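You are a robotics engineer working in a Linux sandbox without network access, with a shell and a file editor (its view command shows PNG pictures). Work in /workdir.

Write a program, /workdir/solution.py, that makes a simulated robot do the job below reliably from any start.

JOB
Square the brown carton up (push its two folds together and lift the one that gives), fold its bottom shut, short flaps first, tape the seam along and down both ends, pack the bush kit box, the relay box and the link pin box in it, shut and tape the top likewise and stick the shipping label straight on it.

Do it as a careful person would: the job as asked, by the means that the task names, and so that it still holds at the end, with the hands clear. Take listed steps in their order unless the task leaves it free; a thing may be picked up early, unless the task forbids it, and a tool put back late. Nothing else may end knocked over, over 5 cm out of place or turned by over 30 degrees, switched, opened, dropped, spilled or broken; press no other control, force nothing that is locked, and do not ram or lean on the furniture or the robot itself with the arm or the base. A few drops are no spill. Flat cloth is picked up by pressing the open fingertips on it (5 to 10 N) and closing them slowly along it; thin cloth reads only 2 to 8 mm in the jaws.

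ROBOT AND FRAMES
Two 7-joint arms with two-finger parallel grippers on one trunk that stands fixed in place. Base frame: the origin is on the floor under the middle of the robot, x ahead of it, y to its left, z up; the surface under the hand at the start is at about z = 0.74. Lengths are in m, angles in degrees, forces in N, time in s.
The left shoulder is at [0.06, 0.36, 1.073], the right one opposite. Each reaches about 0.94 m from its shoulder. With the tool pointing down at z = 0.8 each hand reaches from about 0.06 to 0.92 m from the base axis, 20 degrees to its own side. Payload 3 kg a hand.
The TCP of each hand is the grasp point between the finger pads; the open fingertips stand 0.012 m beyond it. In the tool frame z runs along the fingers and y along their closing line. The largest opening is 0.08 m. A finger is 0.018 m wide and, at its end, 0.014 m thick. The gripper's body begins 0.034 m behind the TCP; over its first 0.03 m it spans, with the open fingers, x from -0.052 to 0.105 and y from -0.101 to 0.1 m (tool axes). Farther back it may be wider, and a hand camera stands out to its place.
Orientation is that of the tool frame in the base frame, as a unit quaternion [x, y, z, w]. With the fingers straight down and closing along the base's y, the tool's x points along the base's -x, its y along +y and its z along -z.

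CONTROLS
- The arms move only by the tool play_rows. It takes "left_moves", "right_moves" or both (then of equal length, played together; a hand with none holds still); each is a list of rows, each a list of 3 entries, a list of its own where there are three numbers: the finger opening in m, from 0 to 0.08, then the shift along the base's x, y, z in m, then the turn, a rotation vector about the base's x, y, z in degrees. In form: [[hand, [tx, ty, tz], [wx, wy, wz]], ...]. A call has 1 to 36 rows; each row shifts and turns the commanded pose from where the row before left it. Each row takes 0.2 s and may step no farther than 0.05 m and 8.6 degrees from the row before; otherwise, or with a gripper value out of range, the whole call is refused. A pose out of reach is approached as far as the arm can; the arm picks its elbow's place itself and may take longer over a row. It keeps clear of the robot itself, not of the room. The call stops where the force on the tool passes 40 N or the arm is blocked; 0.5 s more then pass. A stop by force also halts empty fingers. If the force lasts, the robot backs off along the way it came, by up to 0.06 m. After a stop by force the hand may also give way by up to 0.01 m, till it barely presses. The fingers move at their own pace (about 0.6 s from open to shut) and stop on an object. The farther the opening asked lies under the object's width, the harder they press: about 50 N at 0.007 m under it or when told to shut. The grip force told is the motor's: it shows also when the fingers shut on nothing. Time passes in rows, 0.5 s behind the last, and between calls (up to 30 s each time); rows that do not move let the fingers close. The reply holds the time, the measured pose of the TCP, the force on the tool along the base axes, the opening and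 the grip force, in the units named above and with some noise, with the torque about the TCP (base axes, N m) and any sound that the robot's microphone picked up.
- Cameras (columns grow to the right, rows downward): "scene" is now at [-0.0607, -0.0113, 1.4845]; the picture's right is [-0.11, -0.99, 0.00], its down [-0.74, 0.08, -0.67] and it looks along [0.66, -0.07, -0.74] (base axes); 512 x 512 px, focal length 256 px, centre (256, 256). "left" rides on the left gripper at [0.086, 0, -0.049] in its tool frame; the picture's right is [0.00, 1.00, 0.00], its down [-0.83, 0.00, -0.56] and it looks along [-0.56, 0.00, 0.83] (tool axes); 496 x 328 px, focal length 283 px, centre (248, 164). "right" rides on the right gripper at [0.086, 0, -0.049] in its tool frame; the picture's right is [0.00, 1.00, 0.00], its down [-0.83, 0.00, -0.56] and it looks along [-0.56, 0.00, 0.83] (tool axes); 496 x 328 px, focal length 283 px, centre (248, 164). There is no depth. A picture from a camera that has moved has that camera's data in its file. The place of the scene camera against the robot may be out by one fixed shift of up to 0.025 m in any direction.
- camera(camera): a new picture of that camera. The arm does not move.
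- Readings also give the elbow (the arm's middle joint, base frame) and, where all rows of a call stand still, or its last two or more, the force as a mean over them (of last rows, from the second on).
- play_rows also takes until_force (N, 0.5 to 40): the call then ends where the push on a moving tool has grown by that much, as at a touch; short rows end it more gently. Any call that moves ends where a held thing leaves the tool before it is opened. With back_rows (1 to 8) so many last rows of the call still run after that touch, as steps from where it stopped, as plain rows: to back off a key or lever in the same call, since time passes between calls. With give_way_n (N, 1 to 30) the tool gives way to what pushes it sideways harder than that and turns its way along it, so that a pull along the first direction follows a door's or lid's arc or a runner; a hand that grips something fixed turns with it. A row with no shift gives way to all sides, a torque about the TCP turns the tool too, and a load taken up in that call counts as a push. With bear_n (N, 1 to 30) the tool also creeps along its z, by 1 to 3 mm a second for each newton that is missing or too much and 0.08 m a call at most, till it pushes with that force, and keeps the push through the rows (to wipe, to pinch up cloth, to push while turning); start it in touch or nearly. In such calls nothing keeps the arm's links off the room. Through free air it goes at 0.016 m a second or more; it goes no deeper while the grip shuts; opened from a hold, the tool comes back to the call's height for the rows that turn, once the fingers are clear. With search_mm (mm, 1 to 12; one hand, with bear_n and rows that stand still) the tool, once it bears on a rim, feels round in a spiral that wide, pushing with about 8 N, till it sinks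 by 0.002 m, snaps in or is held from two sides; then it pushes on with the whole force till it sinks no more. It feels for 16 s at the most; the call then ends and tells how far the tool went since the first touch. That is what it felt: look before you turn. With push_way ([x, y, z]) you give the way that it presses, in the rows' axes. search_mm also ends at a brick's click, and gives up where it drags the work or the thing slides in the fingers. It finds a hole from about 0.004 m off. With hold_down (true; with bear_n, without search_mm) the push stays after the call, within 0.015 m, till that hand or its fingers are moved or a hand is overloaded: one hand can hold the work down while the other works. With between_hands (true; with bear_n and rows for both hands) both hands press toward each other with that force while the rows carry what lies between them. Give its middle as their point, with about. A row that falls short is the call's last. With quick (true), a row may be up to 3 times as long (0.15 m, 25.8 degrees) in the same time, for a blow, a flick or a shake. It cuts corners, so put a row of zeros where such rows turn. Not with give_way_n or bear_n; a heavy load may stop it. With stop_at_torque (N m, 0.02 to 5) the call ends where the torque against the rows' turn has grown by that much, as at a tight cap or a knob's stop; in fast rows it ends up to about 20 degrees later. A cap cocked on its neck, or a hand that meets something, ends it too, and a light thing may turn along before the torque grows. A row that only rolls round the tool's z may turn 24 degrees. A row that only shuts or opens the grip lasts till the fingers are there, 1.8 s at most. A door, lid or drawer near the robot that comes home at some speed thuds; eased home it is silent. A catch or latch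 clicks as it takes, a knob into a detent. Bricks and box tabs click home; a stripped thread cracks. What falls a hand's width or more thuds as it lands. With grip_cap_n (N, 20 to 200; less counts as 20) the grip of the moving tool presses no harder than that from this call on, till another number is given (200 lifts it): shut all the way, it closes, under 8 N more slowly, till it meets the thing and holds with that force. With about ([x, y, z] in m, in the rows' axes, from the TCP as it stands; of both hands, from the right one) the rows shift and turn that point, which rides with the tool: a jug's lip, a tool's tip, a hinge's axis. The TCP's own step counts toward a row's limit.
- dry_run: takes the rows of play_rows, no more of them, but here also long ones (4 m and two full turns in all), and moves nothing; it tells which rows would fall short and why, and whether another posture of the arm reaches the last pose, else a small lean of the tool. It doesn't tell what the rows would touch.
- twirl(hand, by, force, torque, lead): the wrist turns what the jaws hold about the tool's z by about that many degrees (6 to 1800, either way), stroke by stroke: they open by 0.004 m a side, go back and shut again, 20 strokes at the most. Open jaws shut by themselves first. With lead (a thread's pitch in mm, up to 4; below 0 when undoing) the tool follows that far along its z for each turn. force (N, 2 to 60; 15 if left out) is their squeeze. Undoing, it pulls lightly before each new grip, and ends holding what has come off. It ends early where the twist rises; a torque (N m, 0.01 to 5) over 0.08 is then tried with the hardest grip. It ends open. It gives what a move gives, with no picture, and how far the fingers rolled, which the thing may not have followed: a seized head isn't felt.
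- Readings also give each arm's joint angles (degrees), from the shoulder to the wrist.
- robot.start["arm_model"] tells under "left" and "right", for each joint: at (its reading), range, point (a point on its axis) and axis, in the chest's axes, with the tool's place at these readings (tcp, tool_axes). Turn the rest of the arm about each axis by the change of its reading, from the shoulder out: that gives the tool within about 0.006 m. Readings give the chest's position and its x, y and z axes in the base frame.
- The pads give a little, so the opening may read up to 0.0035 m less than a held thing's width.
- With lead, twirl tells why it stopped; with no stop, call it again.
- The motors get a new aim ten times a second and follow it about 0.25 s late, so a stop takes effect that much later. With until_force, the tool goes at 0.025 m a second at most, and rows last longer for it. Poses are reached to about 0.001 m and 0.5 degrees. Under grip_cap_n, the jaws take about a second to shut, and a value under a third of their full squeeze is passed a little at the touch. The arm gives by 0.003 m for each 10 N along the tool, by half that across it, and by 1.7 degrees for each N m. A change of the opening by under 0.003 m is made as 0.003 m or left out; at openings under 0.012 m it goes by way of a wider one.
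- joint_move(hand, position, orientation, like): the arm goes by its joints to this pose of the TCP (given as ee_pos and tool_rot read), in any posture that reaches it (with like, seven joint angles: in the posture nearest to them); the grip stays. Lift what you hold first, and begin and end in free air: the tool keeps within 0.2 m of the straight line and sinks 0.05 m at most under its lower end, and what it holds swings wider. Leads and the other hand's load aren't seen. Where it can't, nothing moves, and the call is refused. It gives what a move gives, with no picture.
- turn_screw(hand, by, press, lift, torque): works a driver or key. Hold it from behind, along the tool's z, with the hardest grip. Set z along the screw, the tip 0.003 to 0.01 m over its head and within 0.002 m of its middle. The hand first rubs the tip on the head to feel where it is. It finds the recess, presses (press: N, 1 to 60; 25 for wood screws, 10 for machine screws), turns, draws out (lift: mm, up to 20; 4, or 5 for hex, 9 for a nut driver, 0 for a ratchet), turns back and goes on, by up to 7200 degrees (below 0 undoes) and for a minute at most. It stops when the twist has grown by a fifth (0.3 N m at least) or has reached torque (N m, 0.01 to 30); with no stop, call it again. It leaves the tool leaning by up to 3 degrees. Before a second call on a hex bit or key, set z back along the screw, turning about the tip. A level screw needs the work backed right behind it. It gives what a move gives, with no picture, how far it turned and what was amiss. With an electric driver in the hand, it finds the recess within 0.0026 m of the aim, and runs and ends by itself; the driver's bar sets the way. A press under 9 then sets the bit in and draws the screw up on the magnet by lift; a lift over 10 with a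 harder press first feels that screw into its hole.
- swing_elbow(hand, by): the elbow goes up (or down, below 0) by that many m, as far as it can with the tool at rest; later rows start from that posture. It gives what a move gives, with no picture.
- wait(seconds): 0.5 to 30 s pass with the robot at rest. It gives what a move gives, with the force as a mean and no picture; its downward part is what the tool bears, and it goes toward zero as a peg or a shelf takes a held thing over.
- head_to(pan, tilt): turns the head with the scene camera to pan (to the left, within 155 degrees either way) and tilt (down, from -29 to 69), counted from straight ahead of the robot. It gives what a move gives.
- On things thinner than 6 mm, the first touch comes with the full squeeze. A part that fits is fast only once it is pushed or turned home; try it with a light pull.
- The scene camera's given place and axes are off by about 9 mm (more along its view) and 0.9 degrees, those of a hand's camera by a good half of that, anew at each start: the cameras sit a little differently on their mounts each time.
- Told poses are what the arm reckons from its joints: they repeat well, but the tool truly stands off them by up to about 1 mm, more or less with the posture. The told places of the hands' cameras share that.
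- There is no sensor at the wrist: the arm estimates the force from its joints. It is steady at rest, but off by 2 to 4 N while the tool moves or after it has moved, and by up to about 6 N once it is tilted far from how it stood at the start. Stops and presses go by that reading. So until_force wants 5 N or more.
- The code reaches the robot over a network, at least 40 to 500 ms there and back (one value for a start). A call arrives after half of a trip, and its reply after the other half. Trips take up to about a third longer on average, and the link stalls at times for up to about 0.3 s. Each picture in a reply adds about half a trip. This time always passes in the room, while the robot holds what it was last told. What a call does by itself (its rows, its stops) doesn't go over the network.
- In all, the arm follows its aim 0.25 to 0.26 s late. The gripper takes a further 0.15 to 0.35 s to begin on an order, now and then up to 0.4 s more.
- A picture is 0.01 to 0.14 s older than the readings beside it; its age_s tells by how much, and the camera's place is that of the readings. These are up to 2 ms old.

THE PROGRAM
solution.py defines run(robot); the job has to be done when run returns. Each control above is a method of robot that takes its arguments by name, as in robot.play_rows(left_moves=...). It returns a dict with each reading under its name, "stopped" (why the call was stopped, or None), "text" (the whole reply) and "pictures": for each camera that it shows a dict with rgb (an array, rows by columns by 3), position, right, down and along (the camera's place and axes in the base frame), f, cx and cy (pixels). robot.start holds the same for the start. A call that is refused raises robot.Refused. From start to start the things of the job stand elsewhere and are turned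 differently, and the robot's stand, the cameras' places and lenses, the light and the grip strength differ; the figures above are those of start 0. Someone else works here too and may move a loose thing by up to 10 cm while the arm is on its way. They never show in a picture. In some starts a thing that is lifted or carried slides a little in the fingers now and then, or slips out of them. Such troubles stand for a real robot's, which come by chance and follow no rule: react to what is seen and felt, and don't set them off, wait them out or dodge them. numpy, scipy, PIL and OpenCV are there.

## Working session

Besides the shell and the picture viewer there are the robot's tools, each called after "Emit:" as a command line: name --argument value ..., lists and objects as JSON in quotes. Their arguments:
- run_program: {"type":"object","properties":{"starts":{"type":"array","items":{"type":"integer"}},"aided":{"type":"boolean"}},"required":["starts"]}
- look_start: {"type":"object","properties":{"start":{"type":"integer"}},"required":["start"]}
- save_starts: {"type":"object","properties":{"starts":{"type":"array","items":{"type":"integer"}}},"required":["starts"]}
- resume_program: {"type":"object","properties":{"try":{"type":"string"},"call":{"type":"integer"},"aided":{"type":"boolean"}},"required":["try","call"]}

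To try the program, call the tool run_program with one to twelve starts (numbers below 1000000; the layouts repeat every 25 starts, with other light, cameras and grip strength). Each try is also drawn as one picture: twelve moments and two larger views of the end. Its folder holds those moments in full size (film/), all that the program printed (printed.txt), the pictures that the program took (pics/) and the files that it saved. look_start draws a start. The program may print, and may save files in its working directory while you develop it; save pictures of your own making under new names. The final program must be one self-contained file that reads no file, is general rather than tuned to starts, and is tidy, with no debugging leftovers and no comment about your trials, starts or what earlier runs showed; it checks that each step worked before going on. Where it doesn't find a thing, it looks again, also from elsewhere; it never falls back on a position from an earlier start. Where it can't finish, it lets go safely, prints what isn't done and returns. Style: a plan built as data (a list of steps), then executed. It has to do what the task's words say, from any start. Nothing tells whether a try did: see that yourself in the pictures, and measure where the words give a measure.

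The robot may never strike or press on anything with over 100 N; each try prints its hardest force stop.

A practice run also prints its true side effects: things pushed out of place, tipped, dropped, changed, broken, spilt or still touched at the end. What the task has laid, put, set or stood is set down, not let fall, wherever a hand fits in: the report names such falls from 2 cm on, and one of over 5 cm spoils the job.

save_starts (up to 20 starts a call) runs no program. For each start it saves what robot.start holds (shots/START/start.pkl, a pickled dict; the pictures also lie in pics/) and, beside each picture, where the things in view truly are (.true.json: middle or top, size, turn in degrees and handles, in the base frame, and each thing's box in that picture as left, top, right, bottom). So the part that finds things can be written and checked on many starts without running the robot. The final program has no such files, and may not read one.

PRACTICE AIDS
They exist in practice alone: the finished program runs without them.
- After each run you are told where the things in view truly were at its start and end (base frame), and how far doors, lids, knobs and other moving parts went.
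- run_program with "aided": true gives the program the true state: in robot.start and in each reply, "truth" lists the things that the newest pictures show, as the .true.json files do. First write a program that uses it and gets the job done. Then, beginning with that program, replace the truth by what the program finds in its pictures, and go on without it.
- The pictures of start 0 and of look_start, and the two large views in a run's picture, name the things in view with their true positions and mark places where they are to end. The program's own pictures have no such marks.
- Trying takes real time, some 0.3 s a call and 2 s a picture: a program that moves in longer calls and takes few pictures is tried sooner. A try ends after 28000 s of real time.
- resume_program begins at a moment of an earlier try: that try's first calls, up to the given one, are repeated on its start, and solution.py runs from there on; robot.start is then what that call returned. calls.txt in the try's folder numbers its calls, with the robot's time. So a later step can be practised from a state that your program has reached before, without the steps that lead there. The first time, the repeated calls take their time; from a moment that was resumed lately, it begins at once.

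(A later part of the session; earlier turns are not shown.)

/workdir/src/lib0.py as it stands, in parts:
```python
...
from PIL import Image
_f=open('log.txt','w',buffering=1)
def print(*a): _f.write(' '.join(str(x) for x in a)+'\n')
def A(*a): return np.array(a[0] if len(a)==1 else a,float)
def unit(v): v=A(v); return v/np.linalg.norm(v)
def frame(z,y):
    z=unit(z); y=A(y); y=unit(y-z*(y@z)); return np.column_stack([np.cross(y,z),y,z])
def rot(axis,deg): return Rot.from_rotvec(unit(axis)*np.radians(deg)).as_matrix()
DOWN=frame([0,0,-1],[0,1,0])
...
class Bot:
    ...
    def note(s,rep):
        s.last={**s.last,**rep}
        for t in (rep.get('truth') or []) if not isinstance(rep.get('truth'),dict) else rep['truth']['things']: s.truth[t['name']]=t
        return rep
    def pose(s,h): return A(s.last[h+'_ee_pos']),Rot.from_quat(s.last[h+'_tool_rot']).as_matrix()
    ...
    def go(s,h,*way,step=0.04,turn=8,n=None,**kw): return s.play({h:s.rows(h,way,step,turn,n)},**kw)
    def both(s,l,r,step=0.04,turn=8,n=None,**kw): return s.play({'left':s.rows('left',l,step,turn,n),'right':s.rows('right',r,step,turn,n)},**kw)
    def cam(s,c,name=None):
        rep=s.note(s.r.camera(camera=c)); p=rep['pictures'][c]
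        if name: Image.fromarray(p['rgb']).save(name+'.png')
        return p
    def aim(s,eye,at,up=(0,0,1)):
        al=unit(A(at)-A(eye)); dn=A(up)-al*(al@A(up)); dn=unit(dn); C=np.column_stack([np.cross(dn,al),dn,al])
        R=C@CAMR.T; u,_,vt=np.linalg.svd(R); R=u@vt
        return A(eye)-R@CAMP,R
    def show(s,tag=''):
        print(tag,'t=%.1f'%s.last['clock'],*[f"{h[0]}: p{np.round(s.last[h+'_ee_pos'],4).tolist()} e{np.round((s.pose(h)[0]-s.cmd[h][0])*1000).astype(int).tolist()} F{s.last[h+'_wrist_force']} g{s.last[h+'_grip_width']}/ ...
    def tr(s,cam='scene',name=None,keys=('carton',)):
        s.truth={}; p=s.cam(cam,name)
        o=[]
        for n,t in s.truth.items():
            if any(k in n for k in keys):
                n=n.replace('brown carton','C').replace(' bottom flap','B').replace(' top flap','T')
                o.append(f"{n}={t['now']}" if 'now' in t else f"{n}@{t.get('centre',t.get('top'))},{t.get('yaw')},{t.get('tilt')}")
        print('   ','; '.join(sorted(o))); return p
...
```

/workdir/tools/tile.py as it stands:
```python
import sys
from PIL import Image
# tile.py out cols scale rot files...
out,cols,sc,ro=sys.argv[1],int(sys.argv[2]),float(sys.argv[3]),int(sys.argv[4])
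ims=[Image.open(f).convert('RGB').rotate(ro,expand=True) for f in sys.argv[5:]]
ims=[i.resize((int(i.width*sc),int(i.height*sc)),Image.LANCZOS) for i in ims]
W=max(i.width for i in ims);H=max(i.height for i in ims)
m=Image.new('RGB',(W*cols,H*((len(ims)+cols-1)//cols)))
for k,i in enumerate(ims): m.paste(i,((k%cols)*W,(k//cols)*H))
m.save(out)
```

Emit:
resume_program --try "005_start0" --call 21 --aided true

```text
start 0: the program ran to its end; ended at 36 s after 26 calls; force stops 0; side effects: parcel is still touched; parcel right is still touched; parcel back is still touched; parcel left is still touched; picture: runs/006_start0/film.png
truly, at the start (base frame, m): bush kit box middle [0.807, -0.333, 0.758], turned 5.0 degrees; brown carton inside top [0.671, 0.071, 0.818], turned -97.0 degrees; relay box middle [0.65, 0.245, 0.758], turned -128.0 degrees; link pin box middle [0.824, 0.265, 0.755], turned -10.0 degrees; shipping label middle [0.933, -0.275, 0.815], turned -71.0 degrees; brown carton back bottom flap middle [0.609, -0.072, 0.751], turned to 0.0 degrees (shut 90.0, open 0.0); brown carton back wall middle [0.697, -0.083, 0.751], turned to 178.0 degrees (shut 90.0, open 0.0); brown carton left bottom flap middle [0.635, 0.111, 0.748], turned to 0.0 degrees (shut 90.0, open 0.0); brown carton back top flap middle [0.785, -0.094, 0.751], turned to 0.0 degrees (shut 90.0, open 0.0); brown carton front bottom flap middle [0.627, 0.076, 0.742], turned to 0.0 degrees (shut 90.0, open 0.0); brown carton left wall middle [0.719, 0.101, 0.748], turned to 2.0 degrees (shut 90.0, open 0.0); brown carton left top flap middle [0.804, 0.09, 0.748], turned to 0.0 degrees (shut 90.0, open 0.0); brown carton front top flap middle [0.803, 0.055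, 0.742], turned to 0.0 degrees (shut 90.0, open 0.0); label feeder middle [0.958, -0.266, 0.777], turned -71.0 degrees; red tape gun middle [0.818, 0.395, 0.769], turned -4.0 degrees
truly, at the end (base frame, m): bush kit box middle [0.807, -0.333, 0.758], turned 5.0 degrees; brown carton inside top [0.673, 0.072, 0.818], turned -97.0 degrees; relay box middle [0.65, 0.245, 0.758], turned -128.0 degrees; link pin box middle [0.824, 0.265, 0.755], turned -10.0 degrees; shipping label middle [0.933, -0.275, 0.815], turned -71.0 degrees; brown carton left wall middle [0.722, 0.103, 0.758], turned to 9.9 degrees (shut 90.0, open 0.0); brown carton left top flap middle [0.806, 0.092, 0.758], turned to 0.0 degrees (shut 90.0, open 0.0); brown carton left bottom flap middle [0.638, 0.113, 0.758], turned to 0.0 degrees (shut 90.0, open 0.0); brown carton back wall middle [0.7, -0.08, 0.771], turned to 170.1 degrees (shut 90.0, open 0.0); brown carton right bottom flap middle [0.611, -0.106, 0.755], turned to -0.0 degrees (shut 90.0, open 0.0); brown carton back bottom flap middle [0.612, -0.069, 0.771], turned to 0.0 degrees (shut 90.0, open 0.0); brown carton front top flap middle [0.806, 0.056, 0.742], turned to 0.0 degrees (shut 90.0, open 0.0); brown carton front bottom flap middle [0.629, 0.077, 0.742], turned to 0.0 degrees (shut 90.0, open 0.0); brown carton back top flap middle [0.788, -0.091, 0.771], turned to 0.0 degrees (shut 90.0, open 0.0); red tape gun middle [0.818, 0.395, 0.769], turned -4.0 degrees; label feeder middle [0.958, -0.266, 0.777], turned -71.0 degrees
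truly, parts that move: brown carton back bottom flap turns from 90 (shut) to 0 (open) degrees: 0 at the start, 0 to 0 on the way, 0 at the end; brown carton back wall turns from 90 (shut) to 0 (open) degrees: 178 at the start, 170.1 to 178 on the way, 170.1 at the end; brown carton left bottom flap turns from 90 (shut) to 0 (open) degrees: 0 at the start, 0 to 0 on the way, 0 at the end; brown carton back top flap turns from 90 (shut) to 0 (open) degrees: 0 at the start, 0 to 0 on the way, 0 at the end; brown carton front bottom flap turns from 90 (shut) to 0 (open) degrees: 0 at the start, 0 to 0 on the way, 0 at the end; brown carton left wall turns from 90 (shut) to 0 (open) degrees: 2 at the start, 2 to 9.9 on the way, 9.9 at the end; brown carton left top flap turns from 90 (shut) to 0 (open) degrees: 0 at the start, 0 to 0 on the way, 0 at the end; brown carton front top flap turns from 90 (shut) to 0 (open) degrees: 0 at the start, 0 to 0 on the way, 0 at the end
```

```bash
cd /workdir; tools/L; head -3 runs/005_start0/log.txt runs/005_start0/printed.txt | cut -c1-200
```

```text
/workdir/runs/006_start0/
push1 t=21.9 l: p[0.7307, 0.1847, 0.7541] e[0, 2, 0] F[0.1, 19.2, 1.9] g0.0399/0.3 r: p[0.6832, -0.2007, 0.7535] e[0, -2, 0] F[-3.2, -17.7, 1.7] g0.0403/0.1
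    C back wall=178.0; C inside@[0.672, 0.072, 0.819],-97.0,None; C left wall=2.0
push2 t=22.9 l: p[0.7313, 0.1847, 0.7541] e[1, 4, 0] F[0.4, 20.8, 1.6] g0.0399/0.2 r: p[0.6834, -0.2006, 0.7535] e[0, -4, 0] F[-3.9, -21.2, 2.3] g0.0403/0.0
    C back wall=178.0; C inside@[0.672, 0.072, 0.819],-97.0,None; C left wall=2.0
push3 t=24.1 l: p[0.7313, 0.1848, 0.7541] e[1, 6, 0] F[1.3, 25.5, 0.6] g0.0399/0.2 r: p[0.6837, -0.2005, 0.7535] e[0, -6, 0] F[-5.3, -25.2, 2.9] g0.0403/0.3
    C back wall=178.0; C inside@[0.672, 0.072, 0.818],-97.0,None; C left wall=2.0
push4 t=25.1 l: p[0.7318, 0.1848, 0.7541] e[2, 8, 0] F[1.7, 28.3, 1.9] g0.0399/0.2 r: p[0.6837, -0.2004, 0.7539] e[-1, -8, 0] F[-5.0, -26.4, 2.4] g0.0403/0.7
    C back wall=178.0; C inside@[0.673, 0.072, 0.819],-97.0,None; C left wall=2.0
push5 t=26.1 l: p[0.7318, 0.1848, 0.7541] e[2, 10, 0] F[1.9, 32.3, 1.5] g0.0399/0.1 r: p[0.6841, -0.2004, 0.7539] e[0, -10, 0] F[-5.6, -30.4, 3.3] g0.0403/0.2
    C back wall=178.0; C inside@[0.673, 0.072, 0.818],-97.0,None; C left wall=2.0
push6 t=27.2 l: p[0.7321, 0.1845, 0.7539] e[3, 12, 0] F[1.3, 35.7, 3.1] g0.0399/0.4 r: p[0.6842, -0.2004, 0.7539] e[-1, -12, 0] F[-5.7, -33.8, 4.6] g0.0403/0.4
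    C back wall=178.0; C inside@[0.673, 0.072, 0.819],-97.0,None; C left wall=2.0
lift1 t=28.4 l: p[0.7326, 0.1844, 0.7539] e[3, 12, 0] F[1.9, 35.8, 2.2] g0.0399/0.1 r: p[0.6838, -0.2003, 0.7543] e[-1, -12, -2] F[-4.8, -32.9, -0.7] g0.0403/0.2
    C back wall=177.8; C inside@[0.673, 0.072, 0.818],-97.0,None; C left wall=2.2
lift2 t=29.6 l: p[0.7326, 0.1844, 0.7539] e[3, 12, 0] F[2.5, 35.6, 2.7] g0.0399/0.3 r: p[0.6841, -0.2004, 0.7575] e[-1, -12, -2] F[-5.3, -33.6, 0.2] g0.0403/0.7
    C back wall=176.5; C inside@[0.673, 0.072, 0.819],-97.0,None; C left wall=3.5
lift3 t=30.8 l: p[0.7326, 0.1844, 0.7539] e[3, 12, 0] F[3.1, 35.4, 2.0] g0.0399/0.4 r: p[0.6845, -0.2003, 0.7601] e[0, -12, -2] F[-5.2, -35.5, 0.5] g0.0403/0.3
    C back wall=175.5; C inside@[0.673, 0.072, 0.819],-97.0,None; C left wall=4.5
lift4 t=32.0 l: p[0.7326, 0.1843, 0.7539] e[3, 11, 0] F[3.0, 35.4, 3.6] g0.0399/0.2 r: p[0.6847, -0.2, 0.7636] e[0, -11, -2] F[-5.1, -34.3, 1.2] g0.0403/0.0
    C back wall=174.2; C inside@[0.673, 0.072, 0.818],-97.0,None; C left wall=5.9
lift5 t=33.3 l: p[0.7325, 0.1842, 0.7539] e[3, 11, 0] F[2.2, 35.4, 2.0] g0.0399/0.4 r: p[0.6846, -0.1996, 0.7666] e[0, -11, -2] F[-5.0, -35.0, 1.1] g0.0399/0.1
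    C back wall=173.0; C inside@[0.673, 0.072, 0.818],-97.0,None; C left wall=7.1
lift6 t=34.5 l: p[0.7325, 0.1841, 0.7539] e[3, 11, 0] F[3.9, 34.6, 1.4] g0.0399/0.0 r: p[0.6844, -0.1994, 0.7701] e[0, -11, -1] F[-5.0, -34.5, 1.4] g0.0399/0.1
    C back wall=171.6; C inside@[0.673, 0.072, 0.818],-97.0,None; C left wall=8.4
lift7 t=35.7 l: p[0.7325, 0.1841, 0.7539] e[3, 11, 0] F[3.3, 34.9, 1.7] g0.0399/0.2 r: p[0.6847, -0.1986, 0.7741] e[0, -10, 0] F[-5.9, -33.5, 3.0] g0.0403/0.6
    C back wall=170.1; C inside@[0.673, 0.072, 0.818],-97.0,None; C left wall=9.9
==> runs/005_start0/printed.txt <==
down t=5.1 l: p[0.7309, 0.1939, 0.7601] e[0, 1, 0] F[-0.9, -1.1, -0.6] g0.0399/0.0 r: p[0.6814, -0.2098, 0.7603] e[0, 0, 0] F[-0.9, -0.1, -0.9] g0.0399/0.0
STOP stopped in row 7 (left hand): the force on the tool changed by as much as was asked; the commanded pose now lies on the row's line
touch t=7.2 l: p[0.7308, 0.194, 0.7529] e[0, 0, 0] F[-0.9, -1.0, 0.7] g0.0399/0.1 r: p[0.6814, -0.2098, 0.7603] e[0, 0, 0] F[-1.1, 0.2, -0.6] g0.0399/0.1head: cannot open 'runs/005_start0/log.txt' for reading: No such file or directory
```

```bash
cd /workdir; tail -2 runs/006_start0/calls.txt; cat > src/ex3.py <<'E'
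def run(robot):
    b=Bot(robot)
    u=A(np.cos(np.radians(-97)),np.sin(np.radians(-97)),0); a=np.cross(Z,u)
    pl,pr=b.cmd['left'][0],b.cmd['right'][0]
    t0=np.radians(10)
    for th,back in ((15,0.008),(20,0.012),(30,0.014),(40,0.015),(50,0.015),(58,0.015)):
        t=np.radians(th)
        b.both([(pl-back*u,None)],[(pr+back*u-0.15*(np.cos(t0)-np.cos(t))*u+Z*0.15*(np.sin(t)-np.sin(t0)),None)],n=4); b.show('th%d'%th)
        b.tr('scene',keys=('wall','inside'))
    for k in range(6):
        b.go('right',(b.cmd['right'][0]+0.004*u,None)); b.show('back')
        b.tr('scene',keys=('wall','inside'))
    b.go('right',(b.cmd['right'][0]+0.03*u+Z*0.05,None),step=0.005); b.show('back')
    b.tr('scene',keys=('wall','inside'))
    b.note(robot.wait(seconds=10)); b.tr()
E
cat src/lib0.py src/ex3.py > solution.py
```

```text
46 35.7 s play_rows
47 35.8 s camera
```

Emit:
resume_program --try "006_start0" --call 47 --aided true

```text
start 0: the program ran to its end; ended at 66 s after 28 calls; force stops 0; side effects: none; picture: runs/007_start0/film.png
truly, at the start (base frame, m): bush kit box middle [0.807, -0.333, 0.758], turned 5.0 degrees; brown carton inside top [0.671, 0.071, 0.818], turned -97.0 degrees; relay box middle [0.65, 0.245, 0.758], turned -128.0 degrees; link pin box middle [0.824, 0.265, 0.755], turned -10.0 degrees; shipping label middle [0.933, -0.275, 0.815], turned -71.0 degrees; brown carton back bottom flap middle [0.609, -0.072, 0.751], turned to 0.0 degrees (shut 90.0, open 0.0); brown carton back wall middle [0.697, -0.083, 0.751], turned to 178.0 degrees (shut 90.0, open 0.0); brown carton left bottom flap middle [0.635, 0.111, 0.748], turned to 0.0 degrees (shut 90.0, open 0.0); brown carton back top flap middle [0.785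, -0.094, 0.751], turned to 0.0 degrees (shut 90.0, open 0.0); brown carton front bottom flap middle [0.627, 0.076, 0.742], turned to 0.0 degrees (shut 90.0, open 0.0); brown carton left wall middle [0.719, 0.101, 0.748], turned to 2.0 degrees (shut 90.0, open 0.0); brown carton left top flap middle [0.804, 0.09, 0.748], turned to 0.0 degrees (shut 90.0, open 0.0); brown carton front top flap middle [0.803, 0.055, 0.742], turned to 0.0 degrees (shut 90.0, open 0.0); label feeder middle [0.958, -0.266, 0.777], turned -71.0 degrees; red tape gun middle [0.818, 0.395, 0.769], turned -4.0 degrees
truly, at the end (base frame, m): brown carton middle [0.714, 0.058, 0.742], turned -97.0 degrees; bush kit box middle [0.807, -0.333, 0.758], turned 5.0 degrees; brown carton inside top [0.67, 0.063, 0.818], turned -97.0 degrees; relay box middle [0.65, 0.245, 0.758], turned -128.0 degrees; link pin box middle [0.824, 0.265, 0.755], turned -10.0 degrees; brown carton left wall middle [0.719, 0.096, 0.767], turned to 16.5 degrees (shut 90.0, open 0.0); brown carton left bottom flap middle [0.635, 0.106, 0.767], turned to -0.0 degrees (shut 90.0, open 0.0); brown carton left top flap middle [0.803, 0.086, 0.767], turned to -0.0 degrees (shut 90.0, open 0.0); brown carton front bottom flap middle [0.626, 0.068, 0.742], turned to 0.0 degrees (shut 90.0, open 0.0); brown carton front top flap middle [0.802, 0.047, 0.742], turned to 0.0 degrees (shut 90.0, open 0.0); brown carton back wall middle [0.697, -0.085, 0.788], turned to 163.5 degrees (shut 90.0, open 0.0); brown carton back bottom flap middle [0.609, -0.074, 0.788], turned to 0.0 degrees (shut 90.0, open 0.0); brown carton back top flap middle [0.785, -0.096, 0.788], turned to 0.0 degrees (shut 90.0, open 0.0); brown carton right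 bottom flap middle [0.608, -0.113, 0.763], turned to -0.1 degrees (shut 90.0, open 0.0); red tape gun middle [0.818, 0.395, 0.769], turned -4.0 degrees; label feeder middle [0.958, -0.266, 0.777], turned -71.0 degrees
truly, parts that move: brown carton back bottom flap turns from 90 (shut) to 0 (open) degrees: 0 at the start, 0 to 0 on the way, 0 at the end; brown carton back wall turns from 90 (shut) to 0 (open) degrees: 178 at the start, 120.6 to 178 on the way, 163.5 at the end; brown carton left bottom flap turns from 90 (shut) to 0 (open) degrees: 0 at the start, 0 to 0 on the way, -0 at the end; brown carton back top flap turns from 90 (shut) to 0 (open) degrees: 0 at the start, 0 to 0 on the way, 0 at the end; brown carton front bottom flap turns from 90 (shut) to 0 (open) degrees: 0 at the start, 0 to 0 on the way, 0 at the end; brown carton left wall turns from 90 (shut) to 0 (open) degrees: 2 at the start, 2 to 59.4 on the way, 16.5 at the end; brown carton left top flap turns from 90 (shut) to 0 (open) degrees: 0 at the start, 0 to 0 on the way, -0 at the end; brown carton front top flap turns from 90 (shut) to 0 (open) degrees: 0 at the start, 0 to 0 on the way, 0 at the end
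```

```bash
cd /workdir; tools/L
```

```text
/workdir/runs/007_start0/
th15 t=37.3 l: p[0.7314, 0.1841, 0.7538] e[-2, -8, 0] F[1.3, 21.5, -0.7] g0.0399/0.1 r: p[0.6835, -0.1956, 0.7873] e[0, 8, 0] F[-2.6, -18.2, 1.6] g0.0399/0.1
    C back wall=162.9; C inside@[0.672, 0.071, 0.819],-97.0,None; C left wall=17.1
th20 t=38.9 l: p[0.7303, 0.1834, 0.7537] e[-4, -13, 0] F[1.0, 13.4, -0.9] g0.0399/0.1 r: p[0.6829, -0.192, 0.8006] e[-1, 12, 1] F[-4.1, -12.1, -0.2] g0.0399/0.2
    C back wall=157.7; C inside@[0.671, 0.07, 0.818],-97.0,None; C left wall=22.3
th30 t=40.5 l: p[0.7304, 0.1834, 0.7536] e[-4, -15, 0] F[0.4, 10.3, -0.9] g0.0399/0.8 r: p[0.6843, -0.1813, 0.8241] e[-1, 14, 1] F[-2.1, -7.7, 1.9] g0.0399/0.0
    C back wall=147.5; C inside@[0.671, 0.07, 0.818],-97.0,None; C left wall=32.5
th40 t=42.2 l: p[0.7301, 0.1829, 0.7534] e[-4, -16, -1] F[0.1, 8.2, -0.7] g0.0399/0.7 r: p[0.6861, -0.1664, 0.8467] e[-1, 15, 2] F[-3.0, -7.5, 3.6] g0.0399/0.2
    C back wall=136.8; C inside@[0.671, 0.068, 0.818],-97.0,None; C left wall=43.3
th50 t=43.8 l: p[0.7309, 0.1826, 0.7563] e[-3, -16, 2] F[-1.0, 8.3, 3.5] g0.0399/0.1 r: p[0.6888, -0.1486, 0.8639] e[0, 14, 1] F[-2.7, -7.5, 1.0] g0.0399/0.1
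    C back wall=127.1; C left wall=52.9
th58 t=45.4 l: p[0.7322, 0.187, 0.759] e[-2, -12, 5] F[-1.8, 15.4, 8.0] g0.0399/0.1 r: p[0.6909, -0.1348, 0.8755] e[0, 11, 0] F[-2.6, -11.8, 0.3] g0.0399/0.0
    C back wall=120.6; C left wall=59.4; C right wall=59.4
back t=46.4 l: p[0.7325, 0.1857, 0.7588] e[-2, -13, 5] F[-0.8, 13.7, 7.7] g0.0399/0.0 r: p[0.69, -0.1374, 0.8751] e[-1, 13, 0] F[-2.2, -9.2, 0.7] g0.0399/0.1
    C back wall=121.7; C left wall=58.3; C right wall=58.3
back t=47.4 l: p[0.7324, 0.1844, 0.7583] e[-2, -15, 4] F[0.0, 11.7, 6.8] g0.0399/0.1 r: p[0.6893, -0.1407, 0.875] e[-1, 13, -1] F[-2.6, -7.6, -0.9] g0.0399/0.1
    C back wall=123.8; C left wall=56.2; C right wall=56.2
back t=48.4 l: p[0.7319, 0.1829, 0.7574] e[-2, -16, 3] F[0.8, 9.2, 6.0] g0.0399/0.1 r: p[0.6886, -0.1441, 0.8755] e[-1, 14, 0] F[-1.8, -6.1, -0.5] g0.0399/0.1
    C back wall=126.2; C left wall=53.8; C right wall=53.8
back t=49.5 l: p[0.7317, 0.1821, 0.757] e[-3, -17, 3] F[1.7, 7.5, 5.1] g0.0399/0.1 r: p[0.6884, -0.1472, 0.8748] e[-1, 15, -1] F[-2.7, -4.9, -0.7] g0.0399/0.0
    C back wall=128.0; C left wall=52.0
back t=50.5 l: p[0.7313, 0.1809, 0.7563] e[-3, -18, 2] F[1.4, 6.5, 4.2] g0.0399/0.0 r: p[0.6879, -0.1503, 0.8755] e[-1, 16, 0] F[-2.3, -3.4, -0.3] g0.0399/0.1
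    C back wall=130.3; C left wall=49.7
back t=51.5 l: p[0.7307, 0.1799, 0.7561] e[-4, -19, 2] F[0.9, 5.1, 3.5] g0.0399/0.0 r: p[0.687, -0.153, 0.8754] e[-1, 17, 0] F[-1.7, -0.1, -1.6] g0.0399/0.4
    C back wall=131.9; C left wall=48.1
back t=54.7 l: p[0.7295, 0.1788, 0.7536] e[-5, -20, 0] F[-0.5, 0.5, 0.2] g0.0399/0.0 r: p[0.6837, -0.1819, 0.9263] e[-1, 18, 1] F[-2.1, 1.9, -1.2] g0.0399/0.0
    C back wall=163.5; C inside@[0.67, 0.063, 0.818],-97.0,None; C left wall=16.5
    C back wall=163.5; C backB=0.0; C backT=0.0; C frontB=0.0; C frontT=0.0; C inside@[0.67, 0.063, 0.818],-97.0,None; C left wall=16.5; C leftB=-0.0; C leftT=-0.0; C rightB=-0.1; C@[0.714, 0.058, 0.742],-97.0,0
```

```bash
cd /workdir; cat > src/ex4.py <<'E'
def run(robot):
    b=Bot(robot)
    b.note(robot.head_to(pan=0,tilt=42))
    G=rot(Z,-4); c=A(0.818,0.395,0.769)
    p=c+G@A(-0.06,-0.0185,0); R=G@DOWN
    b.go('left',(p+Z*0.15,R,0.06)); b.cam('left','g0')
    b.go('left',(p,R),step=0.02); b.go('left',(p,R,0.0),n=5); b.show('grip'); b.cam('left','g1')
    b.go('left',(p+Z*0.05,R),step=0.01); b.note(robot.wait(seconds=1)); b.show('lift'); print(b.last['left_ft_torque']); b.tr('left','g2',keys=('gun',))
    # gun flat, tip toward the right hand
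    G2=rot(Z,-75); p2=A(0.55,0.2,0.90)
    b.go('left',(p+Z*0.2,R),(p2+Z*0.05,G2@DOWN),(p2,G2@DOWN)); b.show('shown')
    tip=p2+G2@A(0.2,-0.03,0)
    b.go('right',(A(0.55,-0.2,1.1),DOWN))
    def look(eye,name,up=(0,0,1)):
        b.go('right',b.aim(tip+A(eye),tip,up)); b.tr('right',name,keys=('gun',)); b.show(name)
    look([0,0.0,0.17],'t0',up=(0,1,0))
    look([0,-0.11,0.10],'t1')
    look([-0.10,-0.07,0.09],'t2')
    look([0.0,-0.13,0.10],'t2b')
    look([0.09,-0.09,0.09],'t3')
E
cat src/lib0.py src/ex4.py > solution.py
```

```text
(no output)
```

Emit:
run_program --starts '[0]' --aided true

```text
start 0: the program ran to its end; ended at 30 s after 21 calls; force stops 0; side effects: parcel gun is still touched; picture: runs/008_start0/film.png
truly, at the start (base frame, m): bush kit box middle [0.807, -0.333, 0.758], turned 5.0 degrees; brown carton inside top [0.671, 0.071, 0.818], turned -97.0 degrees; relay box middle [0.65, 0.245, 0.758], turned -128.0 degrees; link pin box middle [0.824, 0.265, 0.755], turned -10.0 degrees; shipping label middle [0.933, -0.275, 0.815], turned -71.0 degrees; brown carton back bottom flap middle [0.609, -0.072, 0.751], turned to 0.0 degrees (shut 90.0, open 0.0); brown carton back wall middle [0.697, -0.083, 0.751], turned to 178.0 degrees (shut 90.0, open 0.0); brown carton left bottom flap middle [0.635, 0.111, 0.748], turned to 0.0 degrees (shut 90.0, open 0.0); brown carton back top flap middle [0.785, -0.094, 0.751], turned to 0.0 degrees (shut 90.0, open 0.0); brown carton front bottom flap middle [0.627, 0.076, 0.742], turned to 0.0 degrees (shut 90.0, open 0.0); brown carton left wall middle [0.719, 0.101, 0.748], turned to 2.0 degrees (shut 90.0, open 0.0); brown carton left top flap middle [0.804,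 0.09, 0.748], turned to 0.0 degrees (shut 90.0, open 0.0); brown carton front top flap middle [0.803, 0.055, 0.742], turned to 0.0 degrees (shut 90.0, open 0.0); label feeder middle [0.958, -0.266, 0.777], turned -71.0 degrees; red tape gun middle [0.818, 0.395, 0.769], turned -4.0 degrees
truly, at the end (base frame, m): bush kit box middle [0.807, -0.333, 0.758], turned 5.0 degrees; brown carton inside top [0.671, 0.071, 0.818], turned -97.0 degrees; relay box middle [0.65, 0.245, 0.758], turned -128.0 degrees; link pin box middle [0.824, 0.265, 0.755], turned -10.0 degrees; shipping label middle [0.933, -0.275, 0.815], turned -71.0 degrees; red tape gun middle [0.582, 0.146, 0.899], turned -75.0 degrees; brown carton left bottom flap middle [0.635, 0.111, 0.748], turned to 0.0 degrees (shut 90.0, open 0.0); brown carton front bottom flap middle [0.627, 0.076, 0.742], turned to 0.0 degrees (shut 90.0, open 0.0); brown carton back bottom flap middle [0.609, -0.072, 0.751], turned to 0.0 degrees (shut 90.0, open 0.0); brown carton left wall middle [0.719, 0.101, 0.748], turned to 2.0 degrees (shut 90.0, open 0.0); brown carton back wall middle [0.697, -0.083, 0.751], turned to 178.0 degrees (shut 90.0, open 0.0); brown carton back top flap middle [0.785, -0.094, 0.751], turned to 0.0 degrees (shut 90.0, open 0.0); brown carton left top flap middle [0.804, 0.09, 0.748], turned to 0.0 degrees (shut 90.0, open 0.0)
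truly, parts that move: brown carton back bottom flap turns from 90 (shut) to 0 (open) degrees: 0 at the start, 0 to 0 on the way, 0 at the end; brown carton back wall turns from 90 (shut) to 0 (open) degrees: 178 at the start, 178 to 178 on the way, 178 at the end; brown carton left bottom flap turns from 90 (shut) to 0 (open) degrees: 0 at the start, 0 to 0 on the way, 0 at the end; brown carton back top flap turns from 90 (shut) to 0 (open) degrees: 0 at the start, 0 to 0 on the way, 0 at the end; brown carton front bottom flap turns from 90 (shut) to 0 (open) degrees: 0 at the start, 0 to 0 on the way, 0 at the end; brown carton left wall turns from 90 (shut) to 0 (open) degrees: 2 at the start, 2 to 2 on the way, 2 at the end; brown carton left top flap turns from 90 (shut) to 0 (open) degrees: 0 at the start, 0 to 0 on the way, 0 at the end; brown carton front top flap turns from 90 (shut) to 0 (open) degrees: 0 at the start, 0 to 0 on the way, 0 at the end
```

```bash
cd /workdir; tools/L; cd $(ls -d runs/*/|tail -1); python3 ../../tools/tile.py ../../view/a.png 2 1.6 180 g2.png t0.png t1.png t2.png t2b.png t3.png
```

```text
/workdir/runs/008_start0/
grip t=9.8 l: p[0.7567, 0.3808, 0.7694] e[0, 0, 0] F[-0.6, -0.4, -0.9] g0.0221/49.8 r: p[0.6217, -0.2099, 1.0484] e[0, 0, 0] F[-0.9, 0.2, -1.1] g0.0799/0.1
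lift t=13.5 l: p[0.7566, 0.3808, 0.8188] e[0, 0, 0] F[-1.5, 0.7, -6.0] g0.0221/49.7 r: p[0.6218, -0.2099, 1.0484] e[0, 0, 0] F[-1.0, -0.1, -1.2] g0.0799/0.2
[-0.11, 0.08, -0.1]
    red tape gun@[0.819, 0.394, 0.818],-4.0,0
shown t=17.4 l: p[0.5501, 0.1996, 0.9001] e[0, 0, 0] F[-0.8, 0.2, -3.3] g0.0221/50.1 r: p[0.6217, -0.21, 1.0484] e[0, 0, 0] F[-1.3, -0.1, -2.2] g0.0799/0.1
FAR right row 11 (row 11: the arm would meet the other arm; short by 0.021 m and 7.0 degrees)
    red tape gun@[0.582, 0.146, 0.899],-75.0,0
t0 t=21.5 l: p[0.5497, 0.2004, 0.8998] e[0, 0, 0] F[-0.8, 0.7, -4.9] g0.0221/50.8 r: p[0.5688, 0.0034, 1.0003] e[0, 0, 0] F[1.4, -1.1, 0.8] g0.0799/0.0
    red tape gun@[0.582, 0.146, 0.899],-75.0,0
t1 t=23.6 l: p[0.5497, 0.2003, 0.8998] e[0, 0, 0] F[-1.0, 0.5, -5.1] g0.0221/49.8 r: p[0.5727, -0.0156, 0.9736] e[0, 0, 1] F[-1.5, 2.1, -0.9] g0.0799/0.1
    red tape gun@[0.582, 0.146, 0.899],-75.0,0
t2 t=25.9 l: p[0.5497, 0.2002, 0.8998] e[0, 0, 0] F[-1.1, 0.4, -4.9] g0.0221/49.8 r: p[0.5529, -0.0149, 0.9728] e[0, 0, 0] F[-1.1, 0.5, -1.8] g0.0799/0.1
    red tape gun@[0.582, 0.146, 0.899],-75.0,0
t2b t=28.1 l: p[0.5496, 0.2003, 0.8999] e[0, 0, 0] F[-1.0, 0.0, -5.0] g0.0221/50.1 r: p[0.5727, -0.0337, 0.9808] e[0, 0, 0] F[-1.8, 0.9, -2.2] g0.0799/0.1
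    red tape gun@[0.582, 0.146, 0.899],-75.0,0
t3 t=30.3 l: p[0.5496, 0.2002, 0.8999] e[0, 0, 0] F[-1.0, 0.2, -4.9] g0.0221/49.6 r: p[0.5941, -0.021, 0.9753] e[0, 1, 1] F[-0.7, 0.0, -1.3] g0.0799/0.0
```

View /workdir/view/a.png

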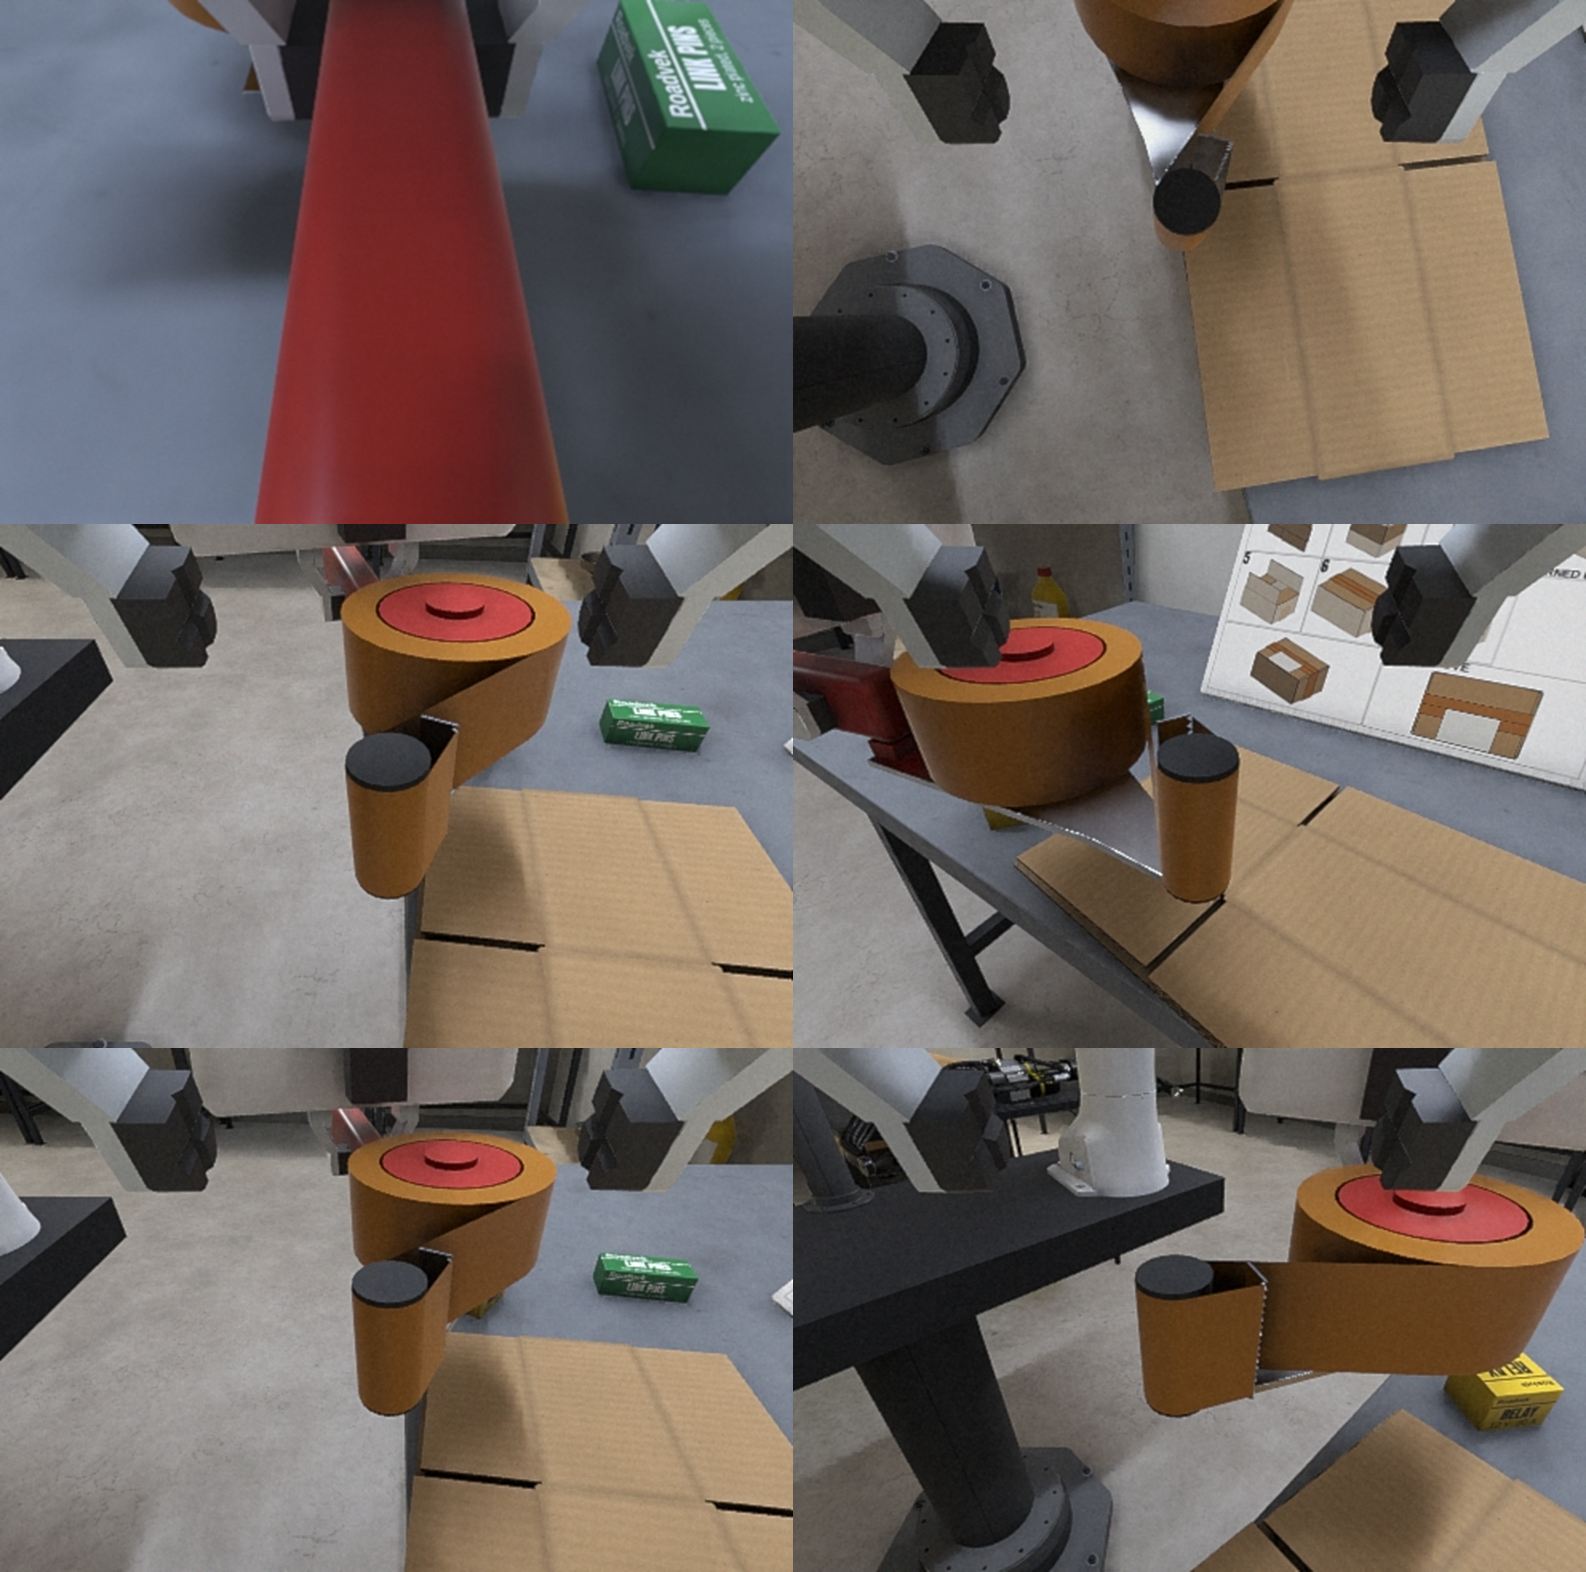

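```bash
cd /workdir; ls runs/008_start0/pics/*right.json | tr '\n' ' '; cat > tools/tri.py <<'E'
import json,numpy as np,glob
from scipy.spatial.transform import Rotation as Rot
def ray(j,u,v):
    d=np.array(j['along'])+np.array(j['right'])*(u-j['cx'])/j['f']+np.array(j['down'])*(v-j['cy'])/j['f']
    return np.array(j['position']),d/np.linalg.norm(d)
def tri(rs):
    M=sum(np.eye(3)-np.outer(d,d) for o,d in rs); b=sum((np.eye(3)-np.outer(d,d))@o for o,d in rs)
    p=np.linalg.solve(M,b); return p,[round(1000*np.linalg.norm(np.cross(p-o,d)),1) for o,d in rs]
if __name__=='__main__':
    js=[json.load(open(f)) for f in sorted(glob.glob('runs/008_start0/pics/*right.json'))[1:]]
    off=[(793,0),(0,524),(793,524),(0,1048),(793,1048)]
    P={'roller':{0:(1188,202),1:(388,759),2:(1198,756),3:(390,1281),4:(1175,1276)},
    'blade':{0:(1230,143),1:(459,728),3:(451,1256),4:(1266,1281)},'bl2':{0:(1200,134),1:(422,716),3:(421,1248),4:(1250,1263)},'hub':{1:(455,600),2:(1018,645),3:(450,1154),4:(1428,1197)}}
    G=Rot.from_euler('z',-75,degrees=True).as_matrix()
    for n,o in P.items():
        p,e=tri([ray(js[k],496-(u-off[k][0])/1.6,328-(v-off[k][1])/1.6) for k,(u,v) in o.items()])
        print(n,np.round(G.T@(p-[0.5496,0.2002,0.8999])+[-0.06,-0.0185,0],4),e)
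    print(np.linalg.norm(np.cross(*[ray(js[0],496-(u-793)/1.6,328-202/1.6)[1] for u in(1155,1221)]))*np.linalg.norm(np.array(js[0]['position'])-tri([ray(js[k],496-(u-off[k][0])/1.6,328-(v-off[k][1])/1.6) for k,(u,v) in P['roller'].items()])[0]))
E
python3 tools/tri.py
```

```text
runs/008_start0/pics/000_right.json runs/008_start0/pics/016_right.json runs/008_start0/pics/018_right.json runs/008_start0/pics/021_right.json runs/008_start0/pics/023_right.json runs/008_start0/pics/026_right.json roller [ 0.1457 -0.0509  0.0156] [np.float64(3.7), np.float64(0.3), np.float64(2.3), np.float64(1.0), np.float64(1.6)]
blade [ 0.1352 -0.0248  0.0155] [np.float64(2.2), np.float64(0.2), np.float64(1.0), np.float64(2.1)]
bl2 [ 0.1266 -0.0338  0.0155] [np.float64(1.9), np.float64(0.7), np.float64(0.6), np.float64(1.9)]
hub [0.0306 0.012  0.0157] [np.float64(1.0), np.float64(0.9), np.float64(0.4), np.float64(1.2)]
0.02504655249270817
```

```bash
cd /workdir; cat > src/kin.py <<'E'
def skew(v): return np.array([[0,-v[2],v[1]],[v[2],0,-v[0]],[-v[1],v[0],0]])
class Kin:
    def __init__(s,start,h):
        m=start['arm_model'][h]; o=A(start['chest position'])
        s.q0=np.radians(m['at']); s.lim=np.radians(m['range']); s.pt=A(m['point'])+o
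        s.ax=np.array([unit(a) for a in m['axis']]); s.K=[skew(a) for a in s.ax]; s.K2=[k@k for k in s.K]
        s.tcp=A(m['tcp'])+o; u,_,vt=np.linalg.svd(A(m['tool_axes']).T); s.R0=u@vt
    def fk(s,q):
        R=np.eye(3); t=np.zeros(3); P=[];X=[]
        for i in range(7):
            P.append(R@s.pt[i]+t); X.append(R@s.ax[i]); d=q[i]-s.q0[i]
            Q=np.eye(3)+np.sin(d)*s.K[i]+(1-np.cos(d))*s.K2[i]
            t=t+R@(s.pt[i]-Q@s.pt[i]); R=R@Q
        return R@s.tcp+t,R@s.R0,np.array(P),np.array(X)
    def ik(s,p,R,q,iters=60,centre=0.1):
        q=q.copy(); mid=s.lim.mean(1); half=(s.lim[:,1]-s.lim[:,0])/2
        for it in range(iters):
            a,B,P,X=s.fk(q); e=np.r_[p-a,0.3*Rot.from_matrix(R@B.T).as_rotvec()]
            J=np.vstack([np.cross(X,a-P).T,0.3*X.T]); Ji=J.T@np.linalg.inv(J@J.T+1e-4*np.eye(6))
            x=(q-mid)/half; g=-centre*x**5*3 if it<iters-8 else 0*x
            dq=Ji@e+(np.eye(7)-Ji@J)@g; dq*=min(1,0.3/max(1e-9,abs(dq).max()))
            q=np.clip(q+dq,s.lim[:,0],s.lim[:,1])
            if abs(dq).max()<1e-4: break
        return q,np.linalg.norm(e)
    def margin(s,q): return np.degrees(np.minimum(q-s.lim[:,0],s.lim[:,1]-q).min())
E
cat > tools/k1.py <<'E'
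import pickle,builtins
exec(open('src/lib0.py').read().replace("open('log.txt','w',buffering=1)","__import__('sys').stdout")); exec(open('src/kin.py').read())
st=pickle.load(open('shots/0/start.pkl','rb')); K=Kin(st,'left')
def gun(roller,d,psi):  # d travel direction; psi: handle lean toward d
    gx=-Z*np.cos(np.radians(psi))-d*np.sin(np.radians(psi)); gy=-(d*np.cos(np.radians(psi))-Z*np.sin(np.radians(psi)))
    G=np.column_stack([gx,gy,np.cross(gx,gy)]); return roller+G@A(-0.2,0.0315,0),G@DOWN
rng=np.random.default_rng(0)
for ang in (90,60,45,30):
    d=A(np.cos(np.radians(ang)),np.sin(np.radians(ang)),0); c=A(0.70,0.05,0.85)
    path=[(c-0.1225*d-0.05*Z,-30),(c-0.1225*d+0.0125*Z,-30),(c-0.06*d+0.0125*Z,-20),(c+0.0125*Z,0),(c+0.06*d+0.0125*Z,25),(c+0.1225*d+0.0125*Z,50),(c+0.1225*d-0.06*Z,50)]
    res=[]
    for t in range(25):
        q=rng.uniform(K.lim[:,0],K.lim[:,1])*0.8; Q=[];ok=True
        for r,psi in path:
            q,e=K.ik(*gun(r,d,psi),q,iters=100 if not Q else 25); Q.append(q); ok&=e<2e-3
            if not ok: break
        if ok and min(K.fk(q)[2][3][2] for q in Q)>0.95: res.append((min(K.margin(q) for q in Q),np.degrees(abs(np.diff(Q,axis=0)).max()),np.degrees(Q[0]).round(),np.degrees(Q[-1]).round(),K.fk(Q[0])[2][3].round(2)))
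    res.sort(key=lambda r:-r[0]); print(ang,len(res))
    for r in res[:8:2]: print('  ',round(r[0]),round(r[1]),*r[2:])
E
python3 tools/k1.py; cat runs/008_start0/calls.txt | head -12 | tr '\n' ';'
```

```text
90 0
60 0
45 0
30 7
   10 54 [-32.  49.  70. 134. 149.  47. -58.] [-10.  71.  28.  52.  84.  51. 104.] [0.32 0.43 1.26]
   10 54 [-33.  50.  70. 134. 149.  46. -59.] [-10.  71.  28.  52.  84.  51. 104.] [0.32 0.44 1.25]
   7 43 [ 23.  16.  17. 138. 157.  64. -25.] [ -8.  70.  24.  52.  88.  53. 104.] [0.2  0.27 1.35]
   6 41 [ 31.  16.   9. 139. 158.  65. -23.] [ -8.  70.  23.  52.  89.  53. 104.] [0.19 0.26 1.35]
1 1.2 s head_to;2 4.1 s play_rows;3 4.2 s camera;4 7.4 s play_rows;5 9.8 s play_rows;6 9.9 s camera;7 11.9 s play_rows;8 13.5 s wait;9 13.6 s camera;10 17.4 s play_rows;11 18.6 s play_rows;12 21.5 s play_rows;
```

```bash
cd /workdir; cat > tools/k1.py <<'E'
import pickle,builtins
exec(open('src/lib0.py').read().replace("open('log.txt','w',buffering=1)","__import__('sys').stdout")); exec(open('src/kin.py').read())
st=pickle.load(open('shots/0/start.pkl','rb')); K=Kin(st,'left')
def gun(roller,d,psi,H):  # d travel direction; psi: handle lean toward d
    gx=-Z*np.cos(np.radians(psi))-d*np.sin(np.radians(psi)); gy=-(d*np.cos(np.radians(psi))-Z*np.sin(np.radians(psi)))
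    G=np.column_stack([gx,gy,np.cross(gx,gy)]); return roller+G@A(-0.21,0.0315,0),G@H
rng=np.random.default_rng(0)
for flip,tilt in((180,0),(180,20),(0,15)):
  H=rot([0,1,0],-tilt)@rot(Z,flip)@DOWN
  for ang in (120,90,70,50,30,10):
    d=A(np.cos(np.radians(ang)),np.sin(np.radians(ang)),0); c=A(0.70,0.05,0.87)
    path=[(c-0.1225*d-0.05*Z,-30),(c-0.1225*d+0.0125*Z,-30),(c-0.06*d+0.0125*Z,-20),(c+0.0125*Z,0),(c+0.06*d+0.0125*Z,25),(c+0.1225*d+0.0125*Z,50),(c+0.1225*d-0.06*Z,50)]
    res=[]
    for t in range(16):
        q=rng.uniform(K.lim[:,0],K.lim[:,1])*0.8; Q=[];ok=True
        for r,psi in path:
            q,e=K.ik(*gun(r,d,psi,H),q,iters=100 if not Q else 25); Q.append(q); ok&=e<2e-3
            if not ok: break
        if ok and min(K.fk(q)[2][3][2] for q in Q)>0.95: res.append((min(K.margin(q) for q in Q),np.degrees(abs(np.diff(Q,axis=0)).max()),np.degrees(Q[0]).round(),np.degrees(Q[-1]).round(),K.fk(Q[0])[2][3].round(2)))
    res.sort(key=lambda r:-r[0]); print(flip,tilt,ang,len(res),*([round(res[0][0]),round(res[0][1]),*res[0][2:]] if res else []))
E
python3 tools/k1.py
```

```text
180 0 120 0
180 0 90 0
180 0 70 0
180 0 50 0
180 0 30 3 4 40 [  56.   12.  -14.  140.  160.   63. -197.] [ -2.  67.  10.  51.  99.  58. -73.] [0.16 0.25 1.37]
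180 0 10 0
180 20 120 0
180 20 90 0
180 20 70 3 6 36 [  16.   43.   43.   97. -126.   58.   91.] [ -62.   93.   76.   96. -117.   -1.   74.] [0.29 0.24 1.26]
180 20 50 2 10 30 [ -58.  -86.   99.  110.  154.   18. -100.] [-142.  -65.  121.   84.  138.   83.  -62.] [-0.04  0.05  1.08]
180 20 30 0
180 20 10 0
0 15 120 0
0 15 90 0
0 15 70 0
0 15 50 0
0 15 30 0
0 15 10 0
```

```bash
cd /workdir; cat >> src/kin.py <<'E'
def Q(R): return Rot.from_matrix(R).as_quat().tolist()
def jmove(b,h,p,R,like=None):
    kw={} if like is None else {'like':[float(x) for x in like]}
    rep=b.note(b.r.joint_move(hand=h,position=A(p).tolist(),orientation=Q(R),**kw)); b.cmd[h]=(A(p),R)
    if rep['stopped']: print('JSTOP',rep['stopped']); b.cmd[h]=b.pose(h)
    return rep
def gunframe(d,psi):
    c,s=np.cos(np.radians(psi)),np.sin(np.radians(psi))
    gx=-Z*c-d*s; gy=-(d*c-Z*s); return np.column_stack([gx,gy,np.cross(gx,gy)])
E
cat > src/ex5.py <<'E'
H=rot([0,1,0],-45)@rot(Z,180)@DOWN; GP=A(-0.132,-0.0185,0); RO=A(0.141,-0.05,0)
def gp(roller,d,psi):
    G=gunframe(d,psi); return roller+G@(GP-RO),G@H
def run(robot):
    b=Bot(robot)
    b.note(robot.head_to(pan=0,tilt=42))
    G=rot(Z,-4); c=A(0.818,0.395,0.769)
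    p=c+G@GP; R=G@H
    b.go('left',(p+Z*0.25,rot(Z,-90)@DOWN,0.06),(p+Z*0.25,rot(Z,-178)@DOWN),(p+Z*0.1,R)); print(b.last['left_joint angles'])
    b.go('left',(p,R),step=0.02); b.go('left',(p,R,0.0),n=5); b.show('grip'); b.cam('left','g1')
    b.go('left',(p+Z*0.05,R),step=0.01); b.note(robot.wait(seconds=1)); b.show('lift'); print(b.last['left_ft_torque']); b.tr('left','g2',keys=('gun',))
    b.go('left',(p+Z*0.35,R))
    d=A(0,1,0); r0=A(0.70,0.0,0.753+0.0125)
    p2,R2=gp(r0+Z*0.06,d,10)
    b.go('left',(A(0.68,0.25,1.12),R@rot(Z,-90)),(p2,R2)); print(b.last['left_joint angles']); b.show('over')
    RR=frame(-Z,np.cross(-Z,A(0,-1,0)))
    b.go('right',(A(0.69,-0.17,0.85),RR,0.06),(A(0.69,-0.17,0.772),RR))
    b.go('right',(None,None),n=5,bear_n=15,hold_down=True); b.show('hold')
    b.tr('right','r0',keys=('gun',))
    b.go('left',gp(r0+Z*0.012,d,10)); b.note(robot.wait(seconds=1)); b.show('near'); print(b.last['left_ft_torque'])
E
cat src/lib0.py src/kin.py src/ex5.py > solution.py
```

```text
(no output)
```

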